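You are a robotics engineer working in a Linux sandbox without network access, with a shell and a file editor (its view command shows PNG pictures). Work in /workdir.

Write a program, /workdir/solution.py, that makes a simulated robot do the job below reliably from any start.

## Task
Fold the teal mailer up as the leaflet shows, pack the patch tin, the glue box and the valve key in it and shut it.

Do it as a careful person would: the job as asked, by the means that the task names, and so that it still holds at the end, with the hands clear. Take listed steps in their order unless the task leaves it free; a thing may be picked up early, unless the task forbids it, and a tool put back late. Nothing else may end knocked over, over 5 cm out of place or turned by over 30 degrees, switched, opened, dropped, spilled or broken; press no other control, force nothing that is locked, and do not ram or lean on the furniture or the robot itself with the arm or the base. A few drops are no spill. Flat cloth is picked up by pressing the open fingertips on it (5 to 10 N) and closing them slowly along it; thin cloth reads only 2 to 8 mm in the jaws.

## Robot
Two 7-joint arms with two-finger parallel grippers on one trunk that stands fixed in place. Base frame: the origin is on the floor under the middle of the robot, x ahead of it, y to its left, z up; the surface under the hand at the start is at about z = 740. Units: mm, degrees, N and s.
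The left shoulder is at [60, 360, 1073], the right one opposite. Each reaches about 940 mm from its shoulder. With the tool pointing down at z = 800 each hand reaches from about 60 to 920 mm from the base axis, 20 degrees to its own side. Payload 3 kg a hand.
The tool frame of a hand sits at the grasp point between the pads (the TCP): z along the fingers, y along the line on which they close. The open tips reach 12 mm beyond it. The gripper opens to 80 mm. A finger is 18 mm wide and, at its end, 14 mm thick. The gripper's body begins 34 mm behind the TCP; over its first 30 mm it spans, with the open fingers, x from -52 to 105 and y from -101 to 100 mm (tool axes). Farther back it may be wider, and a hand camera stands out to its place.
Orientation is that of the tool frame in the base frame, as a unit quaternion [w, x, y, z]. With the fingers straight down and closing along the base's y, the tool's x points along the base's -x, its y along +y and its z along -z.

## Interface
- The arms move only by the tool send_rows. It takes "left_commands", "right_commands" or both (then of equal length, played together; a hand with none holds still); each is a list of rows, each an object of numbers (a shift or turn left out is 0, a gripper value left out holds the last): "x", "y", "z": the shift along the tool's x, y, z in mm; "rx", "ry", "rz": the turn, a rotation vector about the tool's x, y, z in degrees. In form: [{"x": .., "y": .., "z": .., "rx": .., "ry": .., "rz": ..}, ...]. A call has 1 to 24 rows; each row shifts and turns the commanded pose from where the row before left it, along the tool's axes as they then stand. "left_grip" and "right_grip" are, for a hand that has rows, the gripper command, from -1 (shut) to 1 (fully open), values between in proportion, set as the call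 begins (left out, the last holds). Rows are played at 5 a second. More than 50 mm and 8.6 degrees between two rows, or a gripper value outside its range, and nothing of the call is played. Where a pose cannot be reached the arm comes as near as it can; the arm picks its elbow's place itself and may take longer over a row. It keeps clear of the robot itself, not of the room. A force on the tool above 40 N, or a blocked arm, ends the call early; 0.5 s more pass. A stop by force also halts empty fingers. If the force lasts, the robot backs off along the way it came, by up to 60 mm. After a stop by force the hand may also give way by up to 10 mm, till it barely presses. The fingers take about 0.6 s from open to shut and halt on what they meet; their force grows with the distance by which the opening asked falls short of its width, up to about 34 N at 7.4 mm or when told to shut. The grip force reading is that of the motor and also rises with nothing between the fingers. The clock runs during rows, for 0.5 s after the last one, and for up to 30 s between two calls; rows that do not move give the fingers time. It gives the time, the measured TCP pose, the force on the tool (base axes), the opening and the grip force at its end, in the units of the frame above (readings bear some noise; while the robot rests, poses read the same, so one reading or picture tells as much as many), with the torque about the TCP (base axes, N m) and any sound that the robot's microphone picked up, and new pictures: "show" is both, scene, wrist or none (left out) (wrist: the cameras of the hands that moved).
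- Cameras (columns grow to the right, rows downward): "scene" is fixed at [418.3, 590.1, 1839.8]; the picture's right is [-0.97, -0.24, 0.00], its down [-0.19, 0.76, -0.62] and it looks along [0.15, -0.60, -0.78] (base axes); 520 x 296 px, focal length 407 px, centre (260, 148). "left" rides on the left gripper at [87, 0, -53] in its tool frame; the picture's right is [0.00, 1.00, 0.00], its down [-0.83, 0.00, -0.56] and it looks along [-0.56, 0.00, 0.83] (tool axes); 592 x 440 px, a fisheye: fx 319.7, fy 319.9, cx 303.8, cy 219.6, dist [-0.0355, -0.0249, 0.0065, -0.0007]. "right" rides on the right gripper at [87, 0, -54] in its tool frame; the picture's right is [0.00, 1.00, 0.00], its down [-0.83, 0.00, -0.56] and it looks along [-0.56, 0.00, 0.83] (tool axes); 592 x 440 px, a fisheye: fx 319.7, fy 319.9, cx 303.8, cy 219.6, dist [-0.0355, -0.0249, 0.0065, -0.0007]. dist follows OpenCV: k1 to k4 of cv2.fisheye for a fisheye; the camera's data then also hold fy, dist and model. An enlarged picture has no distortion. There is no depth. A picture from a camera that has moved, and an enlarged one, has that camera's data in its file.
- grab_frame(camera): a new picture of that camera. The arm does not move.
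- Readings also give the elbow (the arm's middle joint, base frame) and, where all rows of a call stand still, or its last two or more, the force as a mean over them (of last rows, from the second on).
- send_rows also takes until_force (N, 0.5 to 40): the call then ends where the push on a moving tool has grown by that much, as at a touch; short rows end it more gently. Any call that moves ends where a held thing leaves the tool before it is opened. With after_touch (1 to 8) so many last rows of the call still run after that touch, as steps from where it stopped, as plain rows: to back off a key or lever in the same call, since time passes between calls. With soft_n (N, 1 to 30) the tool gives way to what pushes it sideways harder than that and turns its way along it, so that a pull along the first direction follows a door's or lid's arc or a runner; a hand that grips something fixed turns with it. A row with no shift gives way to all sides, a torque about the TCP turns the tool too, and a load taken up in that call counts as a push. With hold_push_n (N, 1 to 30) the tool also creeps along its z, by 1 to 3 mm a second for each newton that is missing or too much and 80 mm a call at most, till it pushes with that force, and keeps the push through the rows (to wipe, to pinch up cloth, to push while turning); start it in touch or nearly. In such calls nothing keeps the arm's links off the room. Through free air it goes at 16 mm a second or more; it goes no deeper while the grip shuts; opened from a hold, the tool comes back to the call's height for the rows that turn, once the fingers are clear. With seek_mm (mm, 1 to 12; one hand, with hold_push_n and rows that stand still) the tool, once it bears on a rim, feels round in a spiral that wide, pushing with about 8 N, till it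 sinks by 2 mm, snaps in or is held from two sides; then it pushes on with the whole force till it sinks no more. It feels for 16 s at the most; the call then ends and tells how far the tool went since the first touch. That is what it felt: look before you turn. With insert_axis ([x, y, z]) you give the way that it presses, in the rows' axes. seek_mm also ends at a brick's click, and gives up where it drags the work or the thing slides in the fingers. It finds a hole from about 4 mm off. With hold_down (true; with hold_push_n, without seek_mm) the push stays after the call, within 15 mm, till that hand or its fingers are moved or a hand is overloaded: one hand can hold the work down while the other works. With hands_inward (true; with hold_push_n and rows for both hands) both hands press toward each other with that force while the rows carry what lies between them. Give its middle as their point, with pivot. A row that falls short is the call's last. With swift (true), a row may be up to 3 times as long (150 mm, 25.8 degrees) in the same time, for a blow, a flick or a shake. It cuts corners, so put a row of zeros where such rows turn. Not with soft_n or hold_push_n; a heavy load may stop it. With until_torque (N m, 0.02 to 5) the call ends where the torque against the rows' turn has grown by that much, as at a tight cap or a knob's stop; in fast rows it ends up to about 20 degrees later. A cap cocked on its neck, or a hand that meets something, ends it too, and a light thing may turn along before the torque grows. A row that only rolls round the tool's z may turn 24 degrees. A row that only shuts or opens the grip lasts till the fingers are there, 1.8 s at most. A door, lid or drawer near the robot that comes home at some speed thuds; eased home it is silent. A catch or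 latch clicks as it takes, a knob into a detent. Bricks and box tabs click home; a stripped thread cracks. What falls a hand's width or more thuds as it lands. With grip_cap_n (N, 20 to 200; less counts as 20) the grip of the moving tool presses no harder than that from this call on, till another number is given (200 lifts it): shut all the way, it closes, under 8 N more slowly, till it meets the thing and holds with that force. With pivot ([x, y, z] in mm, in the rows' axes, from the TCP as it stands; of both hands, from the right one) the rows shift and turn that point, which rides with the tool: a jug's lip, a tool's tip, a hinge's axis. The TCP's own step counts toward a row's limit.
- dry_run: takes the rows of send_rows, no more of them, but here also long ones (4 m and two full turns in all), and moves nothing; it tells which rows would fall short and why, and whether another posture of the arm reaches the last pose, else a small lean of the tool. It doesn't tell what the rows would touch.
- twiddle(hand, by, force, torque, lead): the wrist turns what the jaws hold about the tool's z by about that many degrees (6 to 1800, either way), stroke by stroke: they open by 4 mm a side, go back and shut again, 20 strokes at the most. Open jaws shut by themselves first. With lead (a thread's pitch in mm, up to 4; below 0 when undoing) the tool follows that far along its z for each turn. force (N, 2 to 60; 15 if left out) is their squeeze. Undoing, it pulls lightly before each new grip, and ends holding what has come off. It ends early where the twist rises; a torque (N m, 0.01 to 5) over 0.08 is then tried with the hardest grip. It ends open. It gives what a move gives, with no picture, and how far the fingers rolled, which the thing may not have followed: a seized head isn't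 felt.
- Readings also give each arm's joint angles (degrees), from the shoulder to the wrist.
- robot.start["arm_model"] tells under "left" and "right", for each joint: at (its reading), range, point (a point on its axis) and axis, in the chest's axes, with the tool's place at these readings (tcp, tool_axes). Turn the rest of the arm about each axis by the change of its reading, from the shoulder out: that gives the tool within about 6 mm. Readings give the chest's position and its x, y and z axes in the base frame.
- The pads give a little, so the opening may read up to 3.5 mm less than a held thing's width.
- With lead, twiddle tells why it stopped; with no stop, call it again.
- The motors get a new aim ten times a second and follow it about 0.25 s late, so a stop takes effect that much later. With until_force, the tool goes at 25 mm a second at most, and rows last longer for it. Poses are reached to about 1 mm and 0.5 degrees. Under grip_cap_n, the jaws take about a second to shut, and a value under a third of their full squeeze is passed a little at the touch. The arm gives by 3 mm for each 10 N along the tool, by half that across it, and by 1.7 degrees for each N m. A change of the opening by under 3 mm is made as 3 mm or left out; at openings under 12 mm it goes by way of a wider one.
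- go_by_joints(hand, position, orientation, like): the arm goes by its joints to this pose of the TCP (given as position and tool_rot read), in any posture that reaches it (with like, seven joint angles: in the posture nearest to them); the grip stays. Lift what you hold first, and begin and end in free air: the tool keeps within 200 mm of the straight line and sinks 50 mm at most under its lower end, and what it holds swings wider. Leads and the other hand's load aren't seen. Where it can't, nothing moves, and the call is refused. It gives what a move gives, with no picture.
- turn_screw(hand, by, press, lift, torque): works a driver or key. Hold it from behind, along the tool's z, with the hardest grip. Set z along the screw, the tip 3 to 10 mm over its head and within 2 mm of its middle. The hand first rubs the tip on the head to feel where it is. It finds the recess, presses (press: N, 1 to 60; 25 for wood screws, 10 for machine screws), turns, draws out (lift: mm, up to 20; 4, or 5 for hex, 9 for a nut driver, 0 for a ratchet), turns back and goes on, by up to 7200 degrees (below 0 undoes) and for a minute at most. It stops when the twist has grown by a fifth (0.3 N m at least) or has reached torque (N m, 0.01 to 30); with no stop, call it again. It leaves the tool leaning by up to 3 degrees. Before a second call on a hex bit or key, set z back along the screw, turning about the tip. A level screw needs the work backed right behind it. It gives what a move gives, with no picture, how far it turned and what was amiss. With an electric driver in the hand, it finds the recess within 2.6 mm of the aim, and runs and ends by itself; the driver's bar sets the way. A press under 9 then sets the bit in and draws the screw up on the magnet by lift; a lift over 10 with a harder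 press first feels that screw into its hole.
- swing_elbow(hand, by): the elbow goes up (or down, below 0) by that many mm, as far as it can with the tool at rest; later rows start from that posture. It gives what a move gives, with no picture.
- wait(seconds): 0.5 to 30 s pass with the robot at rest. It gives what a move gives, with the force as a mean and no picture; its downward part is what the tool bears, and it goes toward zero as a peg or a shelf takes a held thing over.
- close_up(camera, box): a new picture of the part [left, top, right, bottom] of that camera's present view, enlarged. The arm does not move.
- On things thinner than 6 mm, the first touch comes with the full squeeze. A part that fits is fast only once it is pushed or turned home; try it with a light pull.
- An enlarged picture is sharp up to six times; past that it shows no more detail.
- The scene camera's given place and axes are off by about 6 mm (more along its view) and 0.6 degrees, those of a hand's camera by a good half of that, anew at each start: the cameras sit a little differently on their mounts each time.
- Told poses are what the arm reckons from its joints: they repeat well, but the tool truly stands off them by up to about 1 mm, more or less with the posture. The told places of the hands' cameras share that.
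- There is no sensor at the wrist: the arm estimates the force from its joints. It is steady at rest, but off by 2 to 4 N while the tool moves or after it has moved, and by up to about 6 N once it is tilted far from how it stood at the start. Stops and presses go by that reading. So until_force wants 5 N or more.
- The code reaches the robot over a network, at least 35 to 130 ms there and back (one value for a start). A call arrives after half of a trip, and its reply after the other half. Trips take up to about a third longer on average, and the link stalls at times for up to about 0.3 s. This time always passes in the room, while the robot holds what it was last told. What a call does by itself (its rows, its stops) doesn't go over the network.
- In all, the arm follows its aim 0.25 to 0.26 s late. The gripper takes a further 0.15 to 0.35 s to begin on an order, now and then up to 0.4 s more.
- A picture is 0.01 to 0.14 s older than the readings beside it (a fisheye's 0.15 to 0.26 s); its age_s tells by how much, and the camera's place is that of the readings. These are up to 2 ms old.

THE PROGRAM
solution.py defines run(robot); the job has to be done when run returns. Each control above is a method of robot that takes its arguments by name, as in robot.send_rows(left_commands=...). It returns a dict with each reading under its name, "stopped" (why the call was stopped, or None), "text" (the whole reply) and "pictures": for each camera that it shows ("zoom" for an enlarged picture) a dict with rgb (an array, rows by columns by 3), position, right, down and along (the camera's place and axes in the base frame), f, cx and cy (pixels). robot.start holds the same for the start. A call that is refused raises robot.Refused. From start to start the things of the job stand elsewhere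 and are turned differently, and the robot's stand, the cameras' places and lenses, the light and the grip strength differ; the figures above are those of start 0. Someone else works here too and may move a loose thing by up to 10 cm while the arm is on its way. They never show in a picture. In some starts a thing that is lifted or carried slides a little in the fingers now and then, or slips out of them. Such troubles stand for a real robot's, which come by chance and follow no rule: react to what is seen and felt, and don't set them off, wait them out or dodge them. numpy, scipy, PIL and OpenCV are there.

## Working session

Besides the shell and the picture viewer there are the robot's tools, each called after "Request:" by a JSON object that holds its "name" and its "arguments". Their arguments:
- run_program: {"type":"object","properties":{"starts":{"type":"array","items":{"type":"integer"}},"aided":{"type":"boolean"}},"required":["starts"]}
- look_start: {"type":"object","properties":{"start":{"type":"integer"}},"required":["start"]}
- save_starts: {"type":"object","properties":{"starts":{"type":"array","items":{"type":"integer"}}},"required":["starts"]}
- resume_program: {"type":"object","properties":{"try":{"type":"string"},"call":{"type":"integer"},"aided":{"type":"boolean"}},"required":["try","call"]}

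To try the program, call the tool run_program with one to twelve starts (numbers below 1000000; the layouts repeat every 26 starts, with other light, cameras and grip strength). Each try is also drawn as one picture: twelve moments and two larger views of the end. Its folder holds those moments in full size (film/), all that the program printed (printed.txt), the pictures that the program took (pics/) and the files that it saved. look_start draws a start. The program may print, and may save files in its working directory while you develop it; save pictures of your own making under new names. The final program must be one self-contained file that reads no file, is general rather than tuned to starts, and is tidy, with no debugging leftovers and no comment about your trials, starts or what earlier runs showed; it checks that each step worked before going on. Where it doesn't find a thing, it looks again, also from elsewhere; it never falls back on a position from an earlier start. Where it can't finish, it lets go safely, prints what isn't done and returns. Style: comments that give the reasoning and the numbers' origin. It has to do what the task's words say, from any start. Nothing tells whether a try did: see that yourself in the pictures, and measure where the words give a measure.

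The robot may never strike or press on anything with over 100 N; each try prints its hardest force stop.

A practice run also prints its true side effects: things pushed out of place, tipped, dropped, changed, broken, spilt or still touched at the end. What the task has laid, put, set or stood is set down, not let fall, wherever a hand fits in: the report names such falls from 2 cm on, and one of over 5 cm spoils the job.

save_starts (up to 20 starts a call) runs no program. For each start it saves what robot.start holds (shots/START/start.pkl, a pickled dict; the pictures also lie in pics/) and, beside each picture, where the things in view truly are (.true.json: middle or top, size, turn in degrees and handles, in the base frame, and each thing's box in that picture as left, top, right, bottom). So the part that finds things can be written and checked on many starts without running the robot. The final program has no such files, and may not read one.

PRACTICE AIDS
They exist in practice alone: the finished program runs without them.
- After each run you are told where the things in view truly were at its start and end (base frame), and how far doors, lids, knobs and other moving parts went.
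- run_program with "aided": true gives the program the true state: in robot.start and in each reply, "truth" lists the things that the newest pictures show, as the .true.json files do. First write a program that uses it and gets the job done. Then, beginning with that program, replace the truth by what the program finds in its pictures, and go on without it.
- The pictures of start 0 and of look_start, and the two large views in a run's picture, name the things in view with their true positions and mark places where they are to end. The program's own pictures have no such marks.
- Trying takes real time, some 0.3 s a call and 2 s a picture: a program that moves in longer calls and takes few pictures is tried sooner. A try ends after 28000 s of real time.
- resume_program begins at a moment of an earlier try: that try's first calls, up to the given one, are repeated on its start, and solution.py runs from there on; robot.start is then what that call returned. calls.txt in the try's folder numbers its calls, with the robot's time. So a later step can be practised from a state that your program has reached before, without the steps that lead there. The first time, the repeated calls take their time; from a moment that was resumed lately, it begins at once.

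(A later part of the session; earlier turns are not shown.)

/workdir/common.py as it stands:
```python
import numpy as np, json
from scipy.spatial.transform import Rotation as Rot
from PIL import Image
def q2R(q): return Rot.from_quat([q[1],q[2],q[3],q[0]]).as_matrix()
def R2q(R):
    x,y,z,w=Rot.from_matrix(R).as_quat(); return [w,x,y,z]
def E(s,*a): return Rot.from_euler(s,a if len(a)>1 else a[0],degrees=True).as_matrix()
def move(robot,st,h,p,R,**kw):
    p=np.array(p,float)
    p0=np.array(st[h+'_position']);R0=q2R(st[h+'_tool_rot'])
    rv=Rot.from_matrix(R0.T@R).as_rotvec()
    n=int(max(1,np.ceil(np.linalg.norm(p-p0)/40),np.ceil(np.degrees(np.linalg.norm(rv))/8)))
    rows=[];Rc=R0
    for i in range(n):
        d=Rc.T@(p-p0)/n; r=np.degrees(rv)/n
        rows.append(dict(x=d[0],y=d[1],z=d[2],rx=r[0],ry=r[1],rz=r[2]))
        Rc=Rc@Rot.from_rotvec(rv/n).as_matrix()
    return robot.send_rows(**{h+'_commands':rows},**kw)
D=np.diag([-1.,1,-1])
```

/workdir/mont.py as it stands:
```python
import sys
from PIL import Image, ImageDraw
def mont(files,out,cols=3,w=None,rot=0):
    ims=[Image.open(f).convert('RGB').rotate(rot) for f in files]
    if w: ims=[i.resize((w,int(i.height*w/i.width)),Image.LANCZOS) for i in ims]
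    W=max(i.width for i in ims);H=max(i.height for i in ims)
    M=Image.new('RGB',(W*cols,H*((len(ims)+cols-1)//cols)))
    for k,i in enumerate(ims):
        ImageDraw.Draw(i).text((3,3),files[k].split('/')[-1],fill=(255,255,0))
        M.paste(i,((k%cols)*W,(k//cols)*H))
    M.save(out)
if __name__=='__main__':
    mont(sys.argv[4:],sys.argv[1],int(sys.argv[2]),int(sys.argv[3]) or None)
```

View /workdir/pics/m.png

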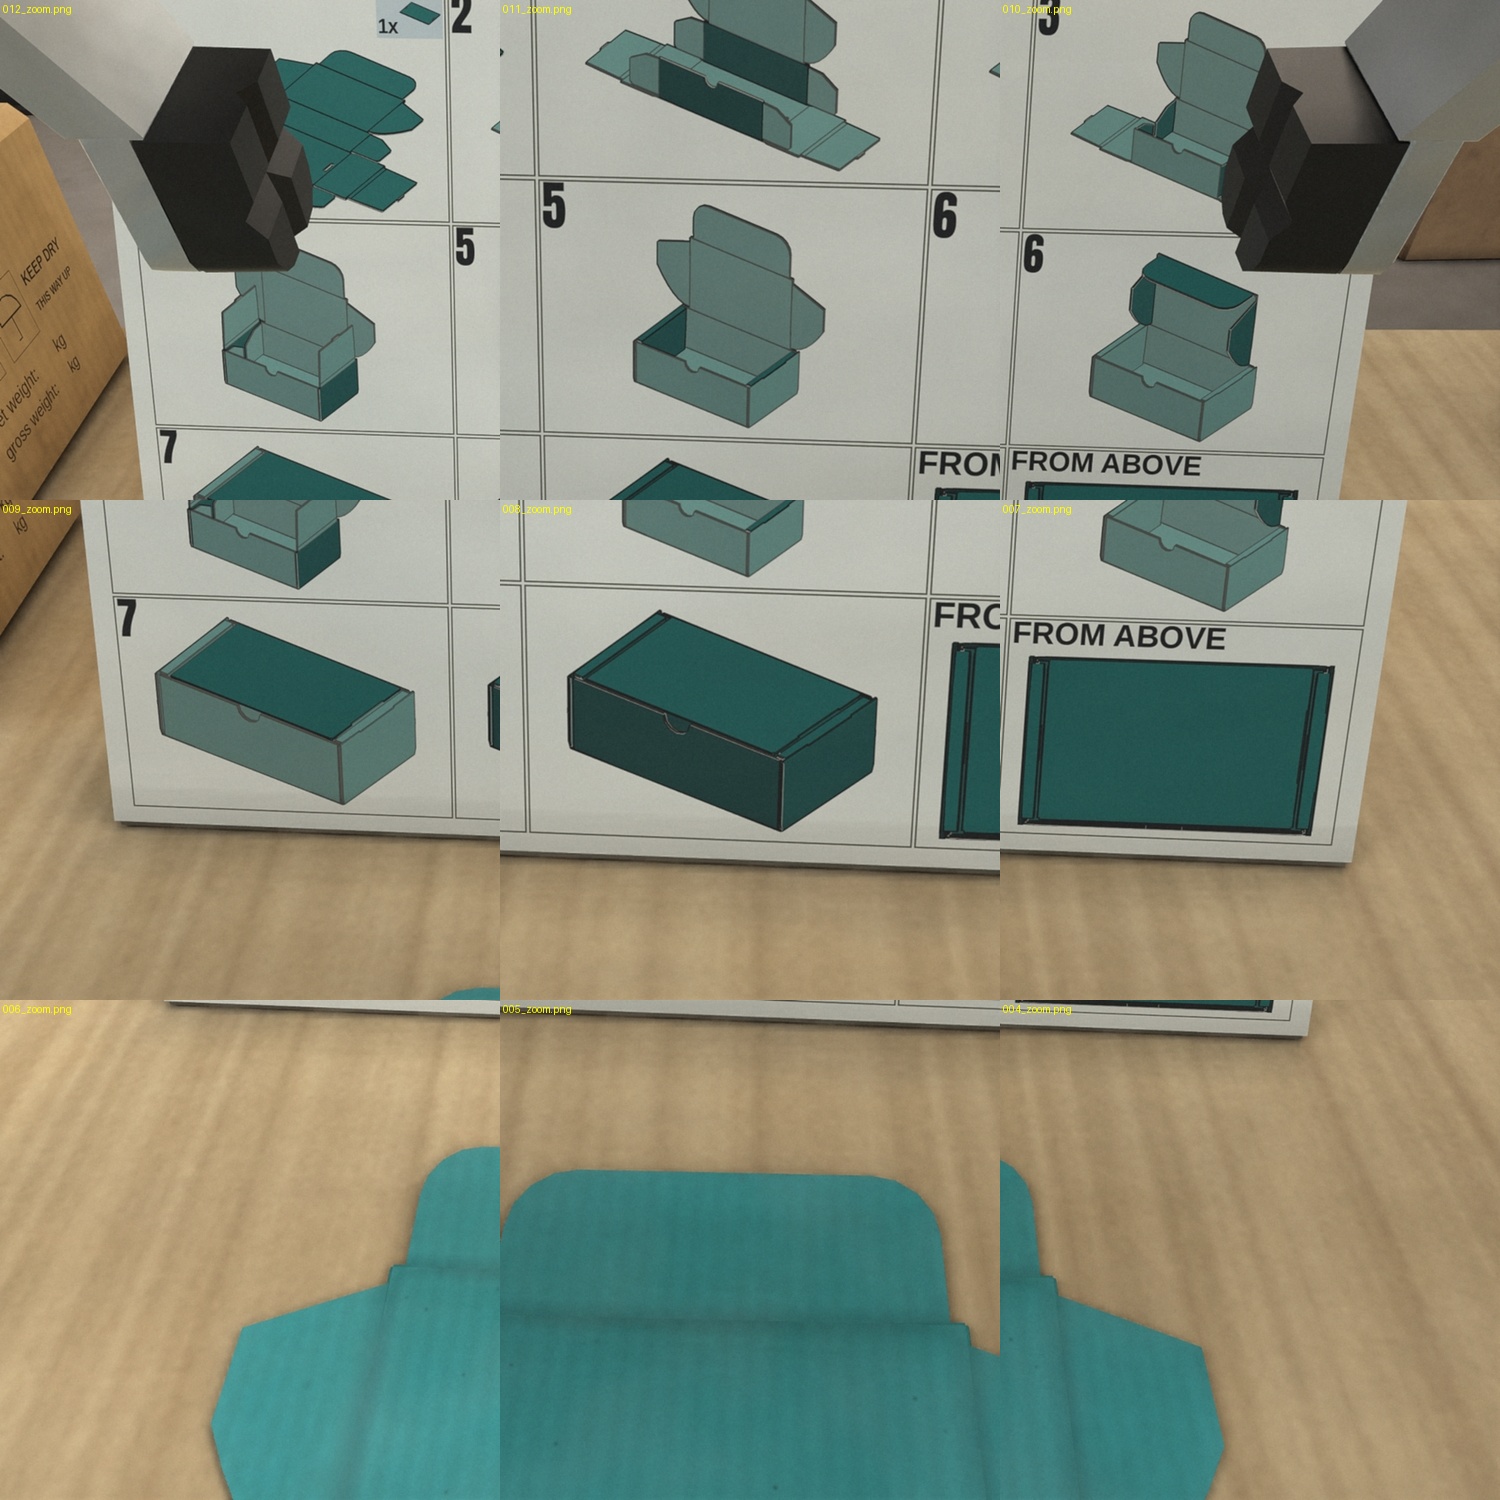

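View /workdir/pics/m2.png

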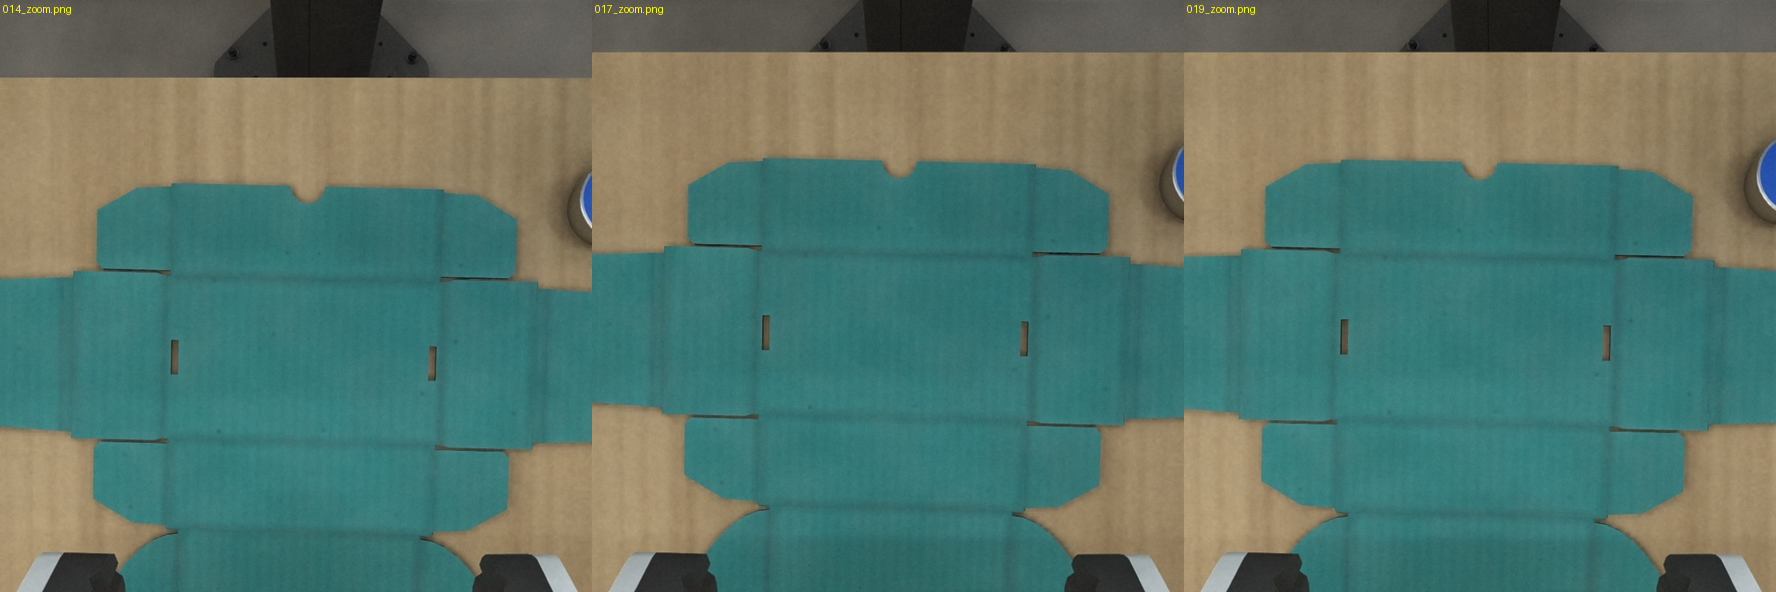

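```bash
cd /workdir && cat common.py > solution.py; cat >> solution.py <<'E'
def run(robot):
    st=robot.start
    st=move(robot,st,'left',np.array([450,300,1050.]),D)
    st=move(robot,st,'right',np.array([650,-29,950.]),D@E('y',33))
    print(st['text'])
    st=move(robot,st,'right',np.array([800,-29,950.]),D@E('y',33))
    print(st['text'])
    st=move(robot,st,'right',np.array([560,-150,900.]),D)
    print(st['text'])
    # left camera looks along -y at the right hand
    Rl=E('x',-56)@E('z',-90)@D
    print(Rl, Rl@np.array([-.56,0,.83]))
    st=move(robot,st,'left',np.array([560,150,870.]),Rl,show='wrist')
    print(st['text'])
    robot.close_up(camera='left',box=[150,20,450,320])
    st=move(robot,st,'right',np.array([560,-150,900.]),E('z',90)@D)
    print(st['text'])
    robot.close_up(camera='left',box=[150,20,450,320])
    robot.close_up(camera='left',box=[250,150,360,260])
    st=move(robot,st,'right',np.array([560,-150,900.]),E('z',90)@D,right_grip=-1)
    st=robot.wait(seconds=1)
    robot.close_up(camera='left',box=[250,150,360,260])
    print(st['text'])
E
```

```text
(no output)
```

Request:
{"name": "run_program", "arguments": {"starts": [7]}}

```text
start 7: the program ran to its end; ended at 19 s after 12 calls; force stops 0; side effects: none; picture: runs/005_start7/film.png
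truly, at the start (base frame, mm): teal mailer middle [580.0, -29.0, 742.0], turned -91.0 degrees; patch tin middle [483.0, 162.0, 748.0], turned 170.0 degrees; teal mailer inside top [584.0, -29.0, 743.0], turned -91.0 degrees; glue box middle [481.0, -317.0, 748.0], turned 36.0 degrees; valve key middle [596.0, -383.0, 748.0], turned -120.0 degrees; teal mailer left front ear middle [503.0, 80.0, 742.0], turned to 0.0 degrees (shut 90.0, open 0.0); teal mailer left outer wall middle [582.0, 88.0, 742.0], turned to 0.0 degrees (shut 90.0, open 0.0); teal mailer left wall top middle [583.0, 121.0, 742.0], turned to -0.0 degrees (shut 90.0, open 0.0); teal mailer left inner wall middle [584.0, 152.0, 742.0], turned to -0.0 degrees (shut 90.0, open 0.0); teal mailer front wall middle [500.0, -27.0, 742.0], turned to -0.0 degrees (shut 90.0, open 0.0); teal mailer left back ear middle [661.0, 77.0, 741.0], turned to 0.0 degrees (shut 90.0, open 0.0); teal mailer right inner wall middle [576.0, -210.0, 742.0], turned to -0.0 degrees (shut 90.0, open 0.0); teal mailer back wall middle [661.0, -31.0, 741.0], turned to -0.0 degrees (shut 90.0, open 0.0); teal mailer right wall top middle [577.0, -179.0, 742.0], turned to -0.0 degrees (shut 90.0, open 0.0); teal mailer left lid wing middle [742.0, 66.0, 741.0], turned to 0.0 degrees (shut 90.0, open 0.0); teal mailer right outer wall middle [577.0, -147.0, 742.0], turned to 0.0 degrees (shut 90.0, open 0.0)
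truly, at the end (base frame, mm): teal mailer middle [580.0, -29.0, 742.0], turned -91.0 degrees; patch tin middle [483.0, 162.0, 748.0], turned 170.0 degrees; teal mailer inside top [584.0, -29.0, 743.0], turned -91.0 degrees; glue box middle [481.0, -317.0, 748.0], turned 36.0 degrees; valve key middle [596.0, -383.0, 748.0], turned -120.0 degrees; teal mailer left inner wall middle [584.0, 152.0, 742.0], turned to -0.0 degrees (shut 90.0, open 0.0); teal mailer left wall top middle [583.0, 121.0, 742.0], turned to -0.0 degrees (shut 90.0, open 0.0); teal mailer left outer wall middle [582.0, 88.0, 742.0], turned to 0.0 degrees (shut 90.0, open 0.0); teal mailer left front ear middle [503.0, 80.0, 742.0], turned to 0.0 degrees (shut 90.0, open 0.0); teal mailer right outer wall middle [577.0, -147.0, 742.0], turned to 0.0 degrees (shut 90.0, open 0.0); teal mailer right wall top middle [577.0, -179.0, 742.0], turned to -0.0 degrees (shut 90.0, open 0.0); teal mailer right inner wall middle [576.0, -210.0, 742.0], turned to -0.0 degrees (shut 90.0, open 0.0); teal mailer right front ear middle [499.0, -135.0, 742.0], turned to 0.0 degrees (shut 90.0, open 0.0); teal mailer left back ear middle [661.0, 77.0, 741.0], turned to 0.0 degrees (shut 90.0, open 0.0); teal mailer right back ear middle [657.0, -138.0, 742.0], turned to -0.0 degrees (shut 90.0, open 0.0); teal mailer front wall middle [500.0, -27.0, 742.0], turned to -0.0 degrees (shut 90.0, open 0.0)
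truly, parts that move: teal mailer left front ear turns from 90 (shut) to 0 (open) degrees: 0 at the start, 0 to 0 on the way, 0 at the end; teal mailer left outer wall turns from 90 (shut) to 0 (open) degrees: 0 at the start, 0 to 0 on the way, 0 at the end; teal mailer left wall top turns from 90 (shut) to 0 (open) degrees: -0 at the start, -0 to -0 on the way, -0 at the end; teal mailer left inner wall turns from 90 (shut) to 0 (open) degrees: -0 at the start, -0 to -0 on the way, -0 at the end; teal mailer front wall turns from 90 (shut) to 0 (open) degrees: -0 at the start, -0 to -0 on the way, -0 at the end; teal mailer left back ear turns from 90 (shut) to 0 (open) degrees: 0 at the start, 0 to 0 on the way, 0 at the end; teal mailer right inner wall turns from 90 (shut) to 0 (open) degrees: -0 at the start, -0 to -0 on the way, -0 at the end; teal mailer back wall turns from 90 (shut) to 0 (open) degrees: -0 at the start, -0 to -0 on the way, -0 at the end
0000e+00]
 [ 5.59192903e-01  1.24165767e-16 -8.29037573e-01]
 [-8.29037573e-01 -1.84083320e-16 -5.59192903e-01]] [ 1.24344979e-16 -1.00124921e+00  1.30930750e-04]
time_s: 12.7
left_position: [560.1, 151.0, 870.3]
left_tool_rot: [0.331, 0.624, 0.624, -0.334]
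left_ft_force: [-1.8, -0.2, 1.7]
left_ft_torque: [0.01, 0.14, 0.34]
left_grip_width: 80.0
left_grasp_force: 0.1
left_joint angles: [45.6, 26.8, -37.9, 128.3, 88.5, 69.9, -145.1]
left_elbow: [237.2, 252.0, 1325.8]
right_position: [558.9, -150.3, 900.8]
right_tool_rot: [-0.002, 0.0, 1.0, 0.001]
right_ft_force: [0.7, 0.7, 0.6]
right_ft_torque: [-0.14, 0.08, -0.04]
right_grip_width: 80.0
right_grasp_force: 0.0
right_joint angles: [12.1, 13.6, 10.6, 128.9, -3.8, 38.0, 25.4]
right_elbow: [207.1, -312.9, 1361.0]
left joints allow a turn about the tool's z of: [60.0, -260.0]
chest position: [-0.2, 0.1, 1073.0]
chest axes: [[1.0, 0.0, 0.0], [0.0, 1.0, 0.0], [0.0, 0.0, 1.0]]
time_s: 15.8
left_position: [560.0, 151.1, 870.3]
left_tool_rot: [0.331, 0.624, 0.624, -0.334]
left_ft_force: [-1.3, -0.1, 2.1]
left_ft_torque: [0.04, 0.17, 0.29]
left_grip_width: 80.0
left_grasp_force: 0.0
left_joint angles: [45.6, 26.8, -37.9, 128.3, 88.5, 69.9, -145.1]
left_elbow: [237.2, 252.0, 1325.8]
right_position: [560.3, -149.9, 898.8]
right_tool_rot: [-0.001, 0.708, -0.706, 0.002]
right_ft_force: [0.1, 0.7, 0.0]
right_ft_torque: [-0.25, 0.0, -0.04]
right_grip_width: 80.0
right_grasp_force: 0.1
right_joint angles: [1.0, 14.8, 21.7, 128.7, -9.2, 37.7, -60.9]
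right_elbow: [214.0, -326.8, 1359.0]
right joints allow a turn about the tool's z of: [190.0, -180.0]
chest position: [-0.3, 0.1, 1073.0]
chest axes: [[1.0, 0.0, 0.0001], [0.0, 1.0, 0.0], [-0.0001, 0.0, 1.0]]
time_s: 19.1
left_position: [560.1, 151.1, 870.2]
left_tool_rot: [0.331, 0.624, 0.624, -0.334]
left_ft_force: [-1.3, -0.3, 2.1]
left_mean force: [-1.46, -0.13, 2.0]
left_ft_torque: [0.09, 0.16, 0.29]
left_grip_width: 80.0
left_grasp_force: 0.1
left_joint angles: [45.6, 26.8, -37.9, 128.3, 88.5, 69.9, -145.1]
left_elbow: [237.2, 252.0, 1325.8]
right_position: [560.2, -150.0, 900.0]
right_tool_rot: [-0.002, -0.707, 0.707, -0.001]
right_ft_force: [0.4, 0.2, 0.4]
right_mean force: [0.45, 0.21, 0.42]
right_ft_torque: [-0.12, 0.05, -0.11]
right_grip_width: 0.0
right_grasp_force: 25.9
right_joint angles: [1.1, 14.8, 21.6, 128.4, -9.1, 38.5, -60.8]
right_elbow: [214.0, -326.8, 1359.0]
chest position: [-0.2, 0.1, 1073.0]
chest axes: [[1.0, 0.0, 0.0], [0.0, 1.0, 0.0], [0.0, 0.0, 1.0]]
```

```bash
cd /workdir && head -70 runs/005_start7/printed.txt | grep -v -E "^left_|chest"; ls runs/005_start7/pics; python3 mont.py pics/m.png 2 0 runs/005_start7/pics/*zoom.png
```

```text
time_s: 5.2
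right_position: [650.0, -28.9, 951.3]
right_tool_rot: [-0.284, 0.002, 0.959, -0.001]
right_ft_force: [1.6, 0.9, 2.4]
right_ft_torque: [-0.02, -0.09, 0.09]
right_grip_width: 80.0
right_grasp_force: 0.0
right_joint angles: [19.2, 56.5, 11.6, 48.1, 5.4, 105.4, 28.6]
right_elbow: [345.2, -243.1, 1180.1]
right joints allow a turn about the tool's z of: [100.0, -250.0]
time_s: 6.3
right_position: [664.9, -29.6, 949.9]
right_tool_rot: [-0.282, -0.001, 0.959, 0.001]
right_ft_force: [-0.5, 1.9, 2.2]
right_ft_torque: [-0.07, -0.13, 0.36]
right_grip_width: 80.0
right_grasp_force: 0.0
right_joint angles: [21.4, 70.8, 11.5, 22.0, 4.4, 116.9, 29.0]
right_elbow: [356.9, -225.9, 1100.8]
right hand out of reach, approached as far as the arm can: row 1 (row 1: the arm is stretched; short by 23.0 mm and 0.0 degrees)
right joints allow a turn about the tool's z of: [90.0, -240.0]
time_s: 8.7
right_position: [559.1, -149.9, 900.9]
right_tool_rot: [0.0, 0.0, 1.0, 0.002]
right_ft_force: [0.8, 0.8, -0.4]
right_ft_torque: [-0.17, 0.18, -0.09]
right_grip_width: 80.0
right_grasp_force: 0.1
right_joint angles: [12.1, 13.6, 10.6, 129.0, -3.7, 37.6, 25.4]
right_elbow: [205.9, -313.1, 1361.0]
right joints allow a turn about the tool's z of: [100.0, -270.0]
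[[-2.22044605e-16  1.00000000e+00  0.00000000e+00]
 [ 5.59192903e-01  1.24165767e-16 -8.29037573e-01]
 [-8.29037573e-01 -1.84083320e-16 -5.59192903e-01]] [ 1.24344979e-16 -1.00124921e+00  1.30930750e-04]
time_s: 12.7
000_left.json
000_left.png
000_right.json
000_right.png
000_scene.json
000_scene.png
006_left.json
006_left.png
008_zoom.json
008_zoom.png
010_zoom.json
010_zoom.png
011_zoom.json
011_zoom.png
015_zoom.json
015_zoom.png
```

View /workdir/pics/m.png

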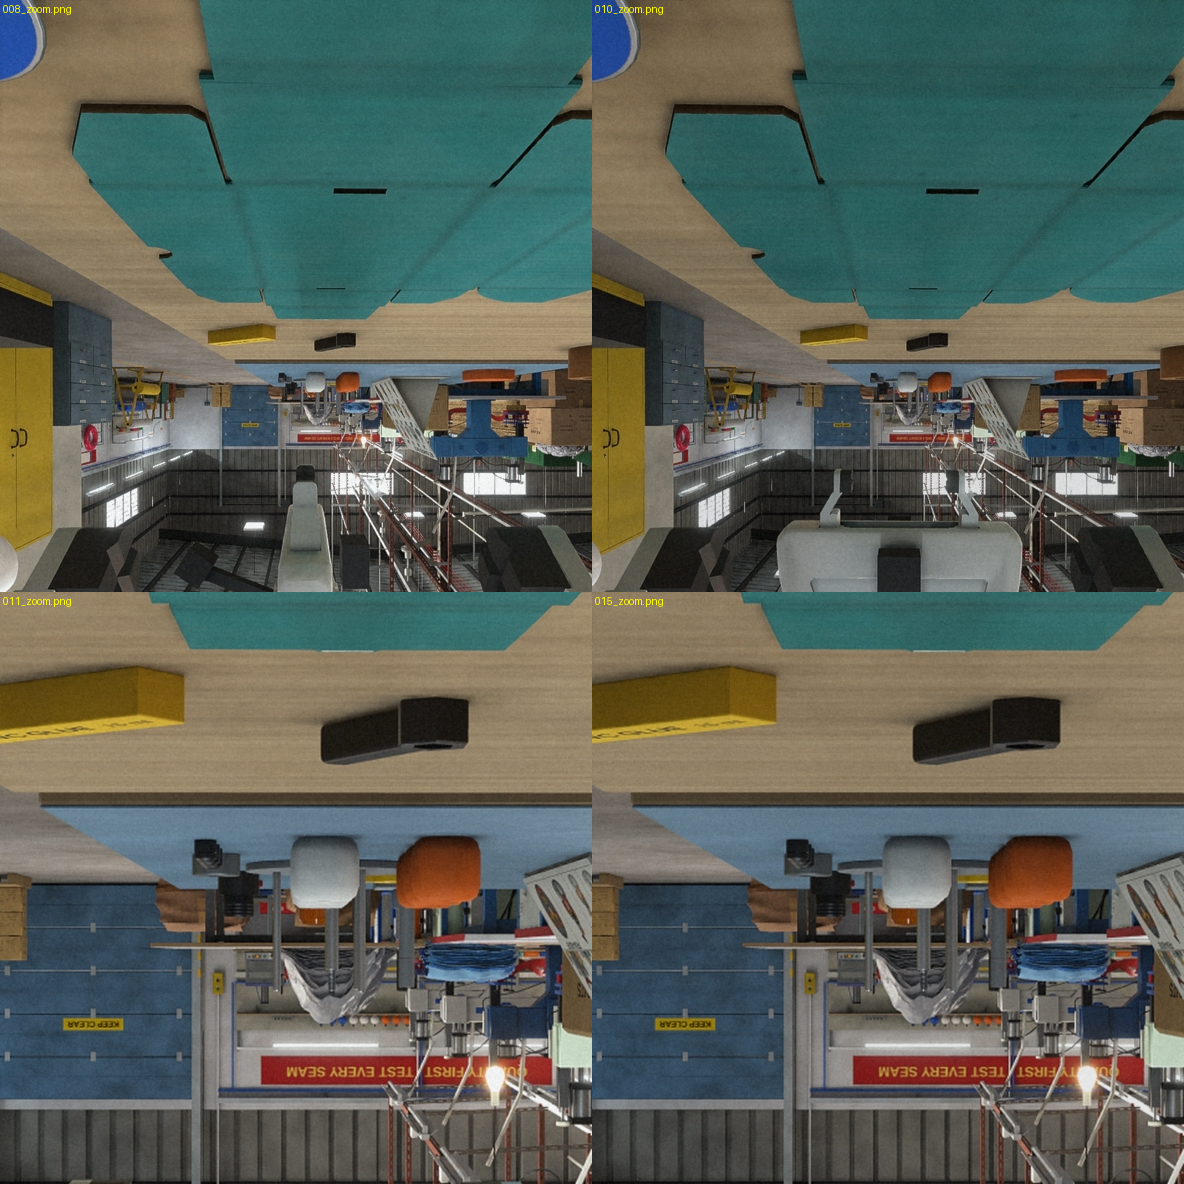

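```bash
cd /workdir && cat common.py > solution.py; cat >> solution.py <<'E'
def proj(pic,P):
    d=np.array(P,float)-pic['position']
    x,y,z=d@pic['right'],d@pic['down'],d@pic['along']
    r=np.hypot(x,y);th=np.arctan2(r,z);k=pic['dist']
    td=th*(1+k[0]*th**2+k[1]*th**4+k[2]*th**6+k[3]*th**8)
    return np.array([pic['cx']+pic['f']*td*x/r,pic['cy']+pic['fy']*td*y/r])
def zoom(robot,pic,P,h):
    c=proj(pic,P)
    return robot.close_up(camera='left',box=[int(c[0]-h),int(c[1]-h),int(c[0]+h),int(c[1]+h)])
def run(robot):
    st=robot.start
    st=move(robot,st,'left',np.array([450,300,1050.]),D)
    st=move(robot,st,'right',np.array([560,-150,830.]),D)
    Rl=E('x',-56)@E('z',-90)@D
    st=move(robot,st,'left',np.array([560,150,900.]),Rl,show='wrist')
    pic=st['pictures']['left']
    zoom(robot,pic,[560,-150,900],110)
    zoom(robot,pic,[560,-110,850],50)
    st=move(robot,st,'right',np.array([560,-150,830.]),E('z',90)@D)
    zoom(robot,pic,[560,-150,900],110)
    zoom(robot,pic,[560,-150,850],50)
    st=move(robot,st,'right',np.array([560,-150,830.]),E('z',90)@D,right_grip=-1)
    st=robot.wait(seconds=1)
    st=move(robot,st,'right',np.array([560,0,850.]),E('z',90)@D)
    print(st['text'])
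    zoom(robot,pic,[560,0,865],50)
    st=move(robot,st,'right',np.array([560,-60,850.]),E('z',180)@D)
    print(st['text'])
    zoom(robot,pic,[560,-60,865],50)
E
```

```text
(no output)
```

Request:
{"name": "run_program", "arguments": {"starts": [7], "aided": true}}

```text
start 7: the program ran to its end; ended at 20 s after 14 calls; force stops 0; side effects: none; picture: runs/006_start7/film.png
truly, at the start (base frame, mm): teal mailer middle [580.0, -29.0, 742.0], turned -91.0 degrees; patch tin middle [483.0, 162.0, 748.0], turned 170.0 degrees; teal mailer inside top [584.0, -29.0, 743.0], turned -91.0 degrees; glue box middle [481.0, -317.0, 748.0], turned 36.0 degrees; valve key middle [596.0, -383.0, 748.0], turned -120.0 degrees; teal mailer left front ear middle [503.0, 80.0, 742.0], turned to 0.0 degrees (shut 90.0, open 0.0); teal mailer left outer wall middle [582.0, 88.0, 742.0], turned to 0.0 degrees (shut 90.0, open 0.0); teal mailer left wall top middle [583.0, 121.0, 742.0], turned to -0.0 degrees (shut 90.0, open 0.0); teal mailer left inner wall middle [584.0, 152.0, 742.0], turned to -0.0 degrees (shut 90.0, open 0.0); teal mailer front wall middle [500.0, -27.0, 742.0], turned to -0.0 degrees (shut 90.0, open 0.0); teal mailer left back ear middle [661.0, 77.0, 741.0], turned to 0.0 degrees (shut 90.0, open 0.0); teal mailer right inner wall middle [576.0, -210.0, 742.0], turned to -0.0 degrees (shut 90.0, open 0.0); teal mailer back wall middle [661.0, -31.0, 741.0], turned to -0.0 degrees (shut 90.0, open 0.0); teal mailer right wall top middle [577.0, -179.0, 742.0], turned to -0.0 degrees (shut 90.0, open 0.0); teal mailer left lid wing middle [742.0, 66.0, 741.0], turned to 0.0 degrees (shut 90.0, open 0.0); teal mailer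 right outer wall middle [577.0, -147.0, 742.0], turned to 0.0 degrees (shut 90.0, open 0.0)
truly, at the end (base frame, mm): teal mailer middle [580.0, -29.0, 742.0], turned -91.0 degrees; patch tin middle [483.0, 162.0, 748.0], turned 170.0 degrees; teal mailer inside top [584.0, -29.0, 743.0], turned -91.0 degrees; glue box middle [481.0, -317.0, 748.0], turned 36.0 degrees; valve key middle [596.0, -383.0, 748.0], turned -120.0 degrees; teal mailer front wall middle [500.0, -27.0, 742.0], turned to -0.0 degrees (shut 90.0, open 0.0); teal mailer right outer wall middle [577.0, -147.0, 742.0], turned to 0.0 degrees (shut 90.0, open 0.0); teal mailer right front ear middle [499.0, -135.0, 742.0], turned to 0.0 degrees (shut 90.0, open 0.0); teal mailer back wall middle [661.0, -31.0, 741.0], turned to -0.0 degrees (shut 90.0, open 0.0); teal mailer left inner wall middle [584.0, 152.0, 742.0], turned to -0.0 degrees (shut 90.0, open 0.0); teal mailer right wall top middle [577.0, -179.0, 742.0], turned to -0.0 degrees (shut 90.0, open 0.0); teal mailer left wall top middle [583.0, 121.0, 742.0], turned to -0.0 degrees (shut 90.0, open 0.0); teal mailer right back ear middle [657.0, -138.0, 742.0], turned to -0.0 degrees (shut 90.0, open 0.0); teal mailer left outer wall middle [582.0, 88.0, 742.0], turned to 0.0 degrees (shut 90.0, open 0.0); teal mailer left front ear middle [503.0, 80.0, 742.0], turned to 0.0 degrees (shut 90.0, open 0.0); teal mailer right inner wall middle [576.0, -210.0, 742.0], turned to -0.0 degrees (shut 90.0, open 0.0)
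truly, parts that move: teal mailer left front ear turns from 90 (shut) to 0 (open) degrees: 0 at the start, 0 to 0 on the way, 0 at the end; teal mailer left outer wall turns from 90 (shut) to 0 (open) degrees: 0 at the start, 0 to 0 on the way, 0 at the end; teal mailer left wall top turns from 90 (shut) to 0 (open) degrees: -0 at the start, -0 to -0 on the way, -0 at the end; teal mailer left inner wall turns from 90 (shut) to 0 (open) degrees: -0 at the start, -0 to -0 on the way, -0 at the end; teal mailer front wall turns from 90 (shut) to 0 (open) degrees: -0 at the start, -0 to -0 on the way, -0 at the end; teal mailer left back ear turns from 90 (shut) to 0 (open) degrees: 0 at the start, 0 to 0 on the way, 0 at the end; teal mailer right inner wall turns from 90 (shut) to 0 (open) degrees: -0 at the start, -0 to -0 on the way, -0 at the end; teal mailer back wall turns from 90 (shut) to 0 (open) degrees: -0 at the start, -0 to -0 on the way, -0 at the end
time_s: 16.2
left_position: [559.8, 150.1, 900.4]
left_tool_rot: [0.332, 0.623, 0.625, -0.332]
left_ft_force: [-1.2, -0.3, 1.1]
left_ft_torque: [0.09, 0.12, 0.37]
left_grip_width: 80.0
left_grasp_force: 0.0
left_joint angles: [49.4, 22.8, -41.9, 129.5, 86.3, 69.4, -141.9]
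left_elbow: [218.2, 260.2, 1340.0]
right_position: [560.6, 0.2, 849.9]
right_tool_rot: [-0.002, -0.706, 0.708, -0.001]
right_ft_force: [0.2, -0.3, 0.1]
right_ft_torque: [-0.03, 0.0, -0.17]
right_grip_width: 0.0
right_grasp_force: 25.3
right_joint angles: [11.3, 32.4, 25.4, 111.7, -20.9, 40.7, -40.6]
right_elbow: [281.1, -280.0, 1300.1]
right joints allow a turn about the tool's z of: [210.0, -190.0]
chest position: [-0.2, 0.0, 1073.0]
chest axes: [[1.0, 0.0001, 0.0], [-0.0001, 1.0, 0.0001], [0.0, -0.0001, 1.0]]
time_s: 19.3
left_position: [559.8, 150.3, 900.4]
left_tool_rot: [0.332, 0.623, 0.625, -0.332]
left_ft_force: [-1.0, -0.2, 1.3]
left_ft_torque: [0.12, 0.13, 0.36]
left_grip_width: 80.0
left_grasp_force: 0.1
left_joint angles: [49.4, 22.8, -41.9, 129.5, 86.3, 69.4, -141.9]
left_elbow: [218.2, 260.2, 1340.0]
right_position: [560.2, -59.7, 850.9]
right_tool_rot: [-0.002, 1.0, 0.003, -0.001]
right_ft_force: [-0.2, 0.9, -0.1]
right_ft_torque: [-0.25, 0.09, -0.04]
right_grip_width: 0.0
right_grasp_force: 25.9
right_joint angles: [-10.5, 33.3, 41.9, 118.4, -33.9, 40.7, -127.0]
right_elbow: [291.1, -347.1, 1302.9]
right joints allow a turn about the tool's z of: [300.0, -100.0]
chest position: [-0.4, 0.1, 1073.0]
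chest axes: [[1.0, 0.0, 0.0002], [0.0, 1.0, 0.0], [-0.0002, 0.0, 1.0]]
```

```bash
cd /workdir && d=$(ls -d runs/* | tail -1); python3 mont.py pics/m.png 3 0 $d/pics/*zoom.png; grep -E "position|rot|hand" $d/printed.txt
```

```text
left_position: [559.8, 150.1, 900.4]
left_tool_rot: [0.332, 0.623, 0.625, -0.332]
right_position: [560.6, 0.2, 849.9]
right_tool_rot: [-0.002, -0.706, 0.708, -0.001]
chest position: [-0.2, 0.0, 1073.0]
left_position: [559.8, 150.3, 900.4]
left_tool_rot: [0.332, 0.623, 0.625, -0.332]
right_position: [560.2, -59.7, 850.9]
right_tool_rot: [-0.002, 1.0, 0.003, -0.001]
chest position: [-0.4, 0.1, 1073.0]
```

View /workdir/pics/m.png

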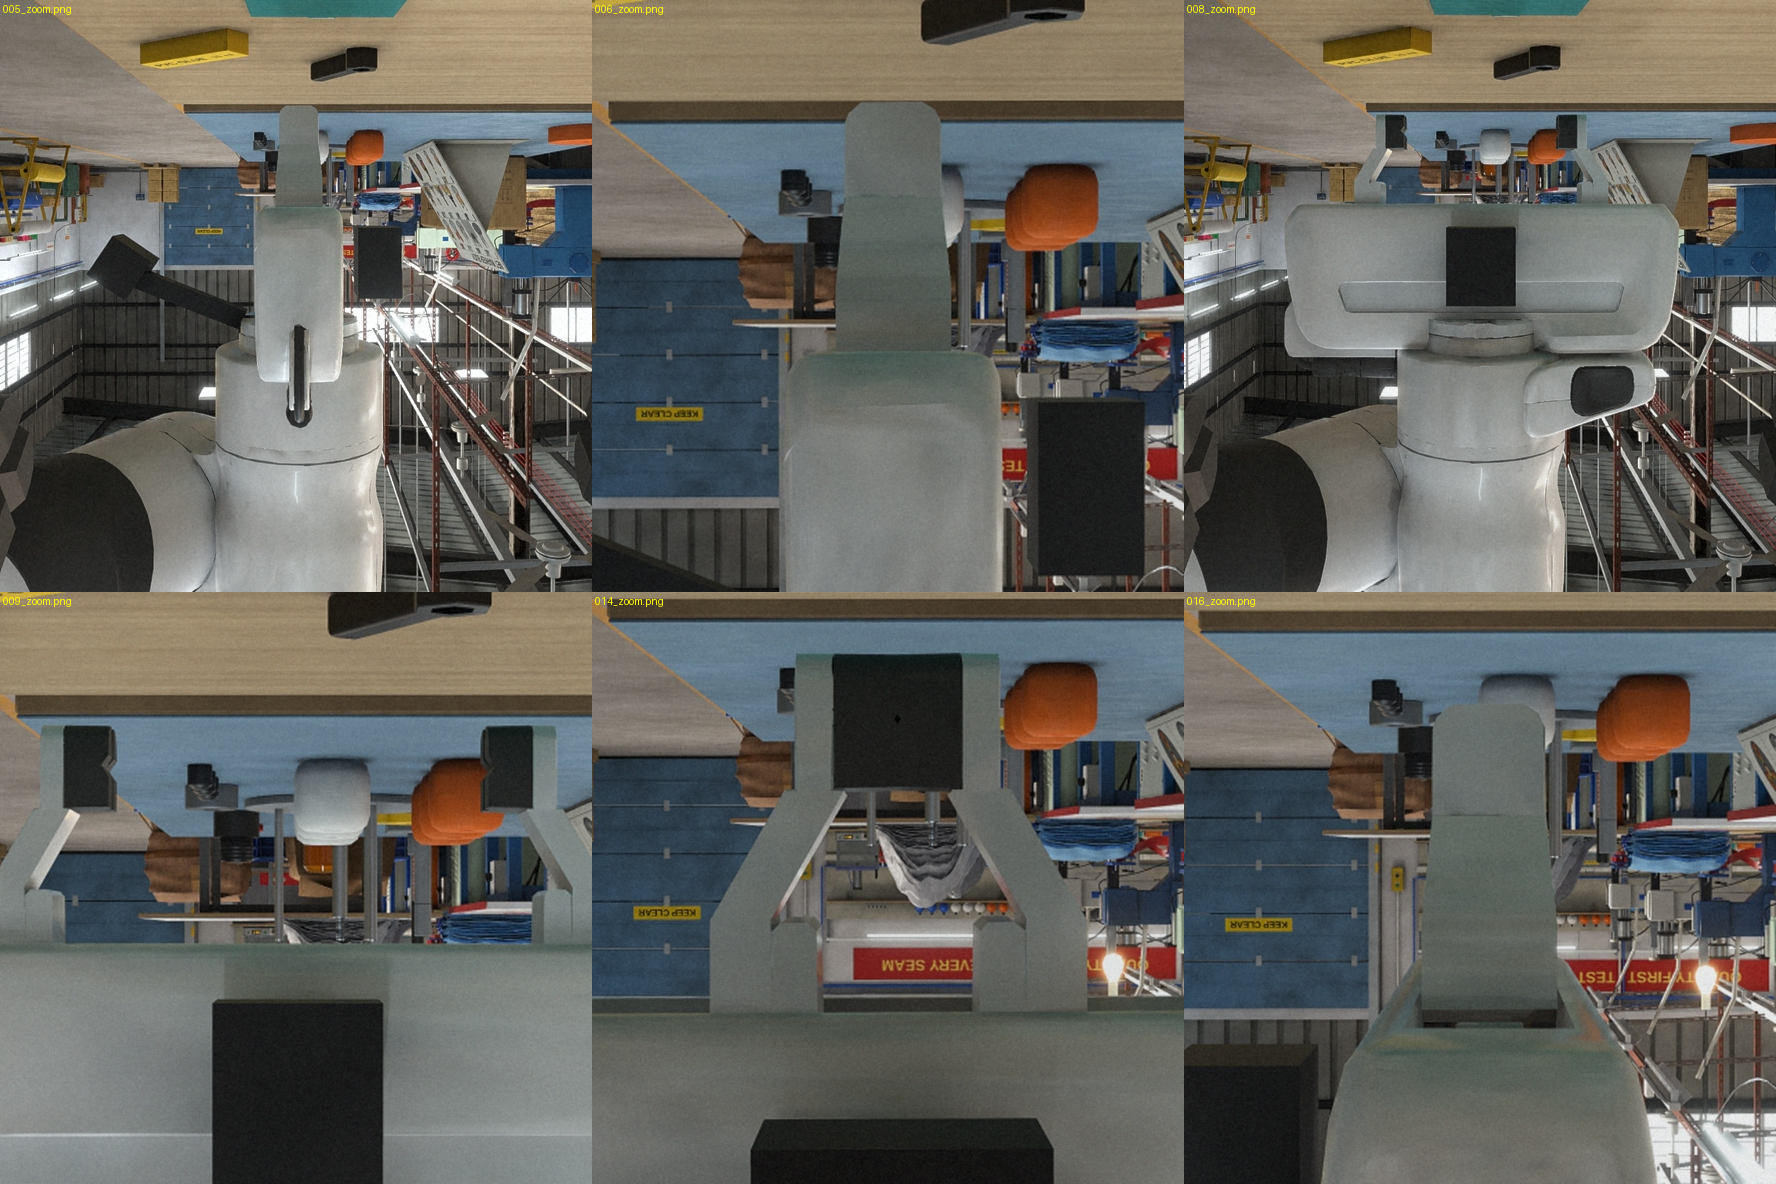

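```bash
cd /workdir && cat > vis.py <<'E'
import numpy as np, json, cv2
from PIL import Image
def load(f):
    f=f.replace('.png','')
    p=json.load(open(f+'.json'))
    for k in ('position','right','down','along'): p[k]=np.array(p[k],float)
    p['rgb']=np.array(Image.open(f+'.png').convert('RGB'))
    return p
def project(pic,P):
    d=np.asarray(P,float)-pic['position']
    x,y,z=d@pic['right'],d@pic['down'],d@pic['along']
    if pic.get('model')=='fisheye':
        r=np.maximum(np.hypot(x,y),1e-9);th=np.arctan2(r,z);k=pic['dist']
        td=th*(1+k[0]*th**2+k[1]*th**4+k[2]*th**6+k[3]*th**8)
        return np.stack([pic['cx']+pic['f']*td*x/r,pic['cy']+pic['fy']*td*y/r],-1)
    z=np.maximum(z,1e-6)
    return np.stack([pic['cx']+pic['f']*x/z,pic['cy']+pic.get('fy',pic['f'])*y/z],-1)
def ortho(pic,c,yaw,ur,vr,z,s):
    u=np.arange(ur[0],ur[1],1/s);v=np.arange(vr[0],vr[1],1/s)
    U,V=np.meshgrid(u,v,indexing='ij')
    a=np.radians(yaw)
    P=np.stack([c[0]+U*np.cos(a)-V*np.sin(a),c[1]+U*np.sin(a)+V*np.cos(a),U*0+z],-1)
    m=project(pic,P).astype(np.float32)
    return cv2.remap(pic['rgb'],m[...,0],m[...,1],cv2.INTER_CUBIC)
E
cat common.py > solution.py; cat >> solution.py <<'E'
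def run(robot):
    st=robot.start
    st=move(robot,st,'left',np.array([450,300,1050.]),D)
    st=move(robot,st,'right',np.array([520,-29,1000.]),D,show='wrist')
    print(json.dumps(st['truth']))
    robot.close_up(camera='right',box=[120,0,480,300])
    for x,y in ((470,-120),(470,60),(590,-120),(590,60),(700,-100),(700,30),(530,-200),(530,140)):
        st=move(robot,st,'right',np.array([x,y,880.]),D)
        robot.close_up(camera='right',box=[170,0,440,270])
E
```

```text
(no output)
```

Request:
{"name": "run_program", "arguments": {"starts": [7], "aided": true}}

```text
start 7: the program ran to its end; ended at 21 s after 19 calls; force stops 0; side effects: none; picture: runs/007_start7/film.png
truly, at the start (base frame, mm): teal mailer middle [580.0, -29.0, 742.0], turned -91.0 degrees; patch tin middle [483.0, 162.0, 748.0], turned 170.0 degrees; teal mailer inside top [584.0, -29.0, 743.0], turned -91.0 degrees; glue box middle [481.0, -317.0, 748.0], turned 36.0 degrees; valve key middle [596.0, -383.0, 748.0], turned -120.0 degrees; teal mailer left front ear middle [503.0, 80.0, 742.0], turned to 0.0 degrees (shut 90.0, open 0.0); teal mailer left outer wall middle [582.0, 88.0, 742.0], turned to 0.0 degrees (shut 90.0, open 0.0); teal mailer left wall top middle [583.0, 121.0, 742.0], turned to -0.0 degrees (shut 90.0, open 0.0); teal mailer left inner wall middle [584.0, 152.0, 742.0], turned to -0.0 degrees (shut 90.0, open 0.0); teal mailer front wall middle [500.0, -27.0, 742.0], turned to -0.0 degrees (shut 90.0, open 0.0); teal mailer left back ear middle [661.0, 77.0, 741.0], turned to 0.0 degrees (shut 90.0, open 0.0); teal mailer right inner wall middle [576.0, -210.0, 742.0], turned to -0.0 degrees (shut 90.0, open 0.0); teal mailer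 back wall middle [661.0, -31.0, 741.0], turned to -0.0 degrees (shut 90.0, open 0.0); teal mailer right wall top middle [577.0, -179.0, 742.0], turned to -0.0 degrees (shut 90.0, open 0.0); teal mailer left lid wing middle [742.0, 66.0, 741.0], turned to 0.0 degrees (shut 90.0, open 0.0); teal mailer right outer wall middle [577.0, -147.0, 742.0], turned to 0.0 degrees (shut 90.0, open 0.0)
truly, at the end (base frame, mm): teal mailer middle [580.0, -29.0, 742.0], turned -91.0 degrees; patch tin middle [483.0, 162.0, 748.0], turned 170.0 degrees; teal mailer inside top [584.0, -29.0, 743.0], turned -91.0 degrees; glue box middle [481.0, -317.0, 748.0], turned 36.0 degrees; valve key middle [596.0, -383.0, 748.0], turned -120.0 degrees; teal mailer left inner wall middle [584.0, 152.0, 742.0], turned to -0.0 degrees (shut 90.0, open 0.0); teal mailer left wall top middle [583.0, 121.0, 742.0], turned to -0.0 degrees (shut 90.0, open 0.0); teal mailer left front ear middle [503.0, 80.0, 742.0], turned to 0.0 degrees (shut 90.0, open 0.0); teal mailer left outer wall middle [582.0, 88.0, 742.0], turned to 0.0 degrees (shut 90.0, open 0.0); teal mailer left back ear middle [661.0, 77.0, 741.0], turned to 0.0 degrees (shut 90.0, open 0.0); teal mailer front wall middle [500.0, -27.0, 742.0], turned to -0.0 degrees (shut 90.0, open 0.0); teal mailer back wall middle [661.0, -31.0, 741.0], turned to -0.0 degrees (shut 90.0, open 0.0); teal mailer left lid wing middle [742.0, 66.0, 741.0], turned to 0.0 degrees (shut 90.0, open 0.0); teal mailer lid middle [739.0, -33.0, 741.0], turned to 0.0 degrees (shut 90.0, open 0.0); teal mailer right front ear middle [499.0, -135.0, 742.0], turned to 0.0 degrees (shut 90.0, open 0.0); teal mailer right outer wall middle [577.0, -147.0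, 742.0], turned to 0.0 degrees (shut 90.0, open 0.0)
truly, parts that move: teal mailer left front ear turns from 90 (shut) to 0 (open) degrees: 0 at the start, 0 to 0 on the way, 0 at the end; teal mailer left outer wall turns from 90 (shut) to 0 (open) degrees: 0 at the start, 0 to 0 on the way, 0 at the end; teal mailer left wall top turns from 90 (shut) to 0 (open) degrees: -0 at the start, -0 to -0 on the way, -0 at the end; teal mailer left inner wall turns from 90 (shut) to 0 (open) degrees: -0 at the start, -0 to -0 on the way, -0 at the end; teal mailer front wall turns from 90 (shut) to 0 (open) degrees: -0 at the start, -0 to -0 on the way, -0 at the end; teal mailer left back ear turns from 90 (shut) to 0 (open) degrees: 0 at the start, 0 to 0 on the way, 0 at the end; teal mailer right inner wall turns from 90 (shut) to 0 (open) degrees: -0 at the start, -0 to -0 on the way, -0 at the end; teal mailer back wall turns from 90 (shut) to 0 (open) degrees: -0 at the start, -0 to -0 on the way, -0 at the end
81.0, -317.0, 748.0], "size": [90.0, 24.0, 16.0], "yaw": 36.0, "tilt": 0, "foot_top_z": [740.0, 756.0]}, {"name": "valve key", "centre": [596.0, -383.0, 748.0], "size": [84.0, 28.0, 16.0], "yaw": -120.0, "tilt": 0, "foot_top_z": [740.0, 756.0]}, {"name": "teal mailer front wall", "centre": [500.0, -27.0, 742.0], "moves": "turns", "axis": [0.02, 1.0, 0.0], "pivot": [528.0, -28.0, 742.0], "now": -0.0, "shut_open": [90.0, 0.0]}, {"name": "teal mailer right front ear", "centre": [499.0, -135.0, 742.0], "handles": [[502.0, -152.0, 742.0]], "moves": "turns", "axis": [-1.0, 0.02, 0.0], "pivot": [497.0, -112.0, 742.0], "now": 0.0, "shut_open": [90.0, 0.0]}, {"name": "teal mailer left front ear", "centre": [503.0, 80.0, 742.0], "handles": [[507.0, 97.0, 742.0]], "moves":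 "turns", "axis": [1.0, -0.02, 0.0], "pivot": [500.0, 58.0, 742.0], "now": 0.0, "shut_open": [90.0, 0.0]}, {"name": "teal mailer right outer wall", "centre": [577.0, -147.0, 742.0], "moves": "turns", "axis": [-1.0, 0.02, 0.0], "pivot": [578.0, -117.0, 742.0], "now": 0.0, "shut_open": [90.0, 0.0]}, {"name": "teal mailer left outer wall", "centre": [582.0, 88.0, 742.0], "moves": "turns", "axis": [1.0, -0.02, 0.0], "pivot": [582.0, 59.0, 742.0], "now": 0.0, "shut_open": [90.0, 0.0]}, {"name": "teal mailer back wall", "centre": [661.0, -31.0, 741.0], "moves": "turns", "axis": [-0.02, -1.0, 0.0], "pivot": [631.0, -30.0, 742.0], "now": -0.0, "shut_open": [90.0, 0.0]}, {"name": "teal mailer right wall top", "centre": [577.0, -179.0, 742.0], "moves": "turns", "axis": [-1.0, 0.02, 0.0], "pivot": [577.0, -175.0, 742.0], "now": -0.0, "shut_open": [90.0, 0.0]}, {"name": "teal mailer left wall top", "centre": [583.0, 121.0, 742.0], "moves": "turns", "axis": [1.0, -0.02, 0.0], "pivot": [583.0, 117.0, 742.0], "now": -0.0, "shut_open": [90.0, 0.0]}, {"name": "teal mailer right back ear", "centre": [657.0, -138.0, 742.0], "handles": [[652.0, -155.0, 742.0]], "moves": "turns", "axis": [-1.0, 0.02, 0.0], "pivot": [659.0, -116.0, 741.0], "now": -0.0, "shut_open": [90.0, 0.0]}, {"name": "teal mailer left back ear", "centre": [661.0, 77.0, 741.0], "handles": [[658.0, 94.0, 741.0]], "moves": "turns", "axis": [1.0, -0.02, 0.0], "pivot": [663.0, 54.0, 741.0], "now": 0.0, "shut_open": [90.0, 0.0]}, {"name": "teal mailer right inner wall", "centre": [576.0, -210.0, 742.0], "handles": [[576.0, -231.0, 742.0]], "moves": "turns", "axis": [-1.0, 0.02, 0.0], "pivot": [577.0, -182.0, 742.0], "now": -0.0, "shut_open": [90.0, 0.0]}]
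```

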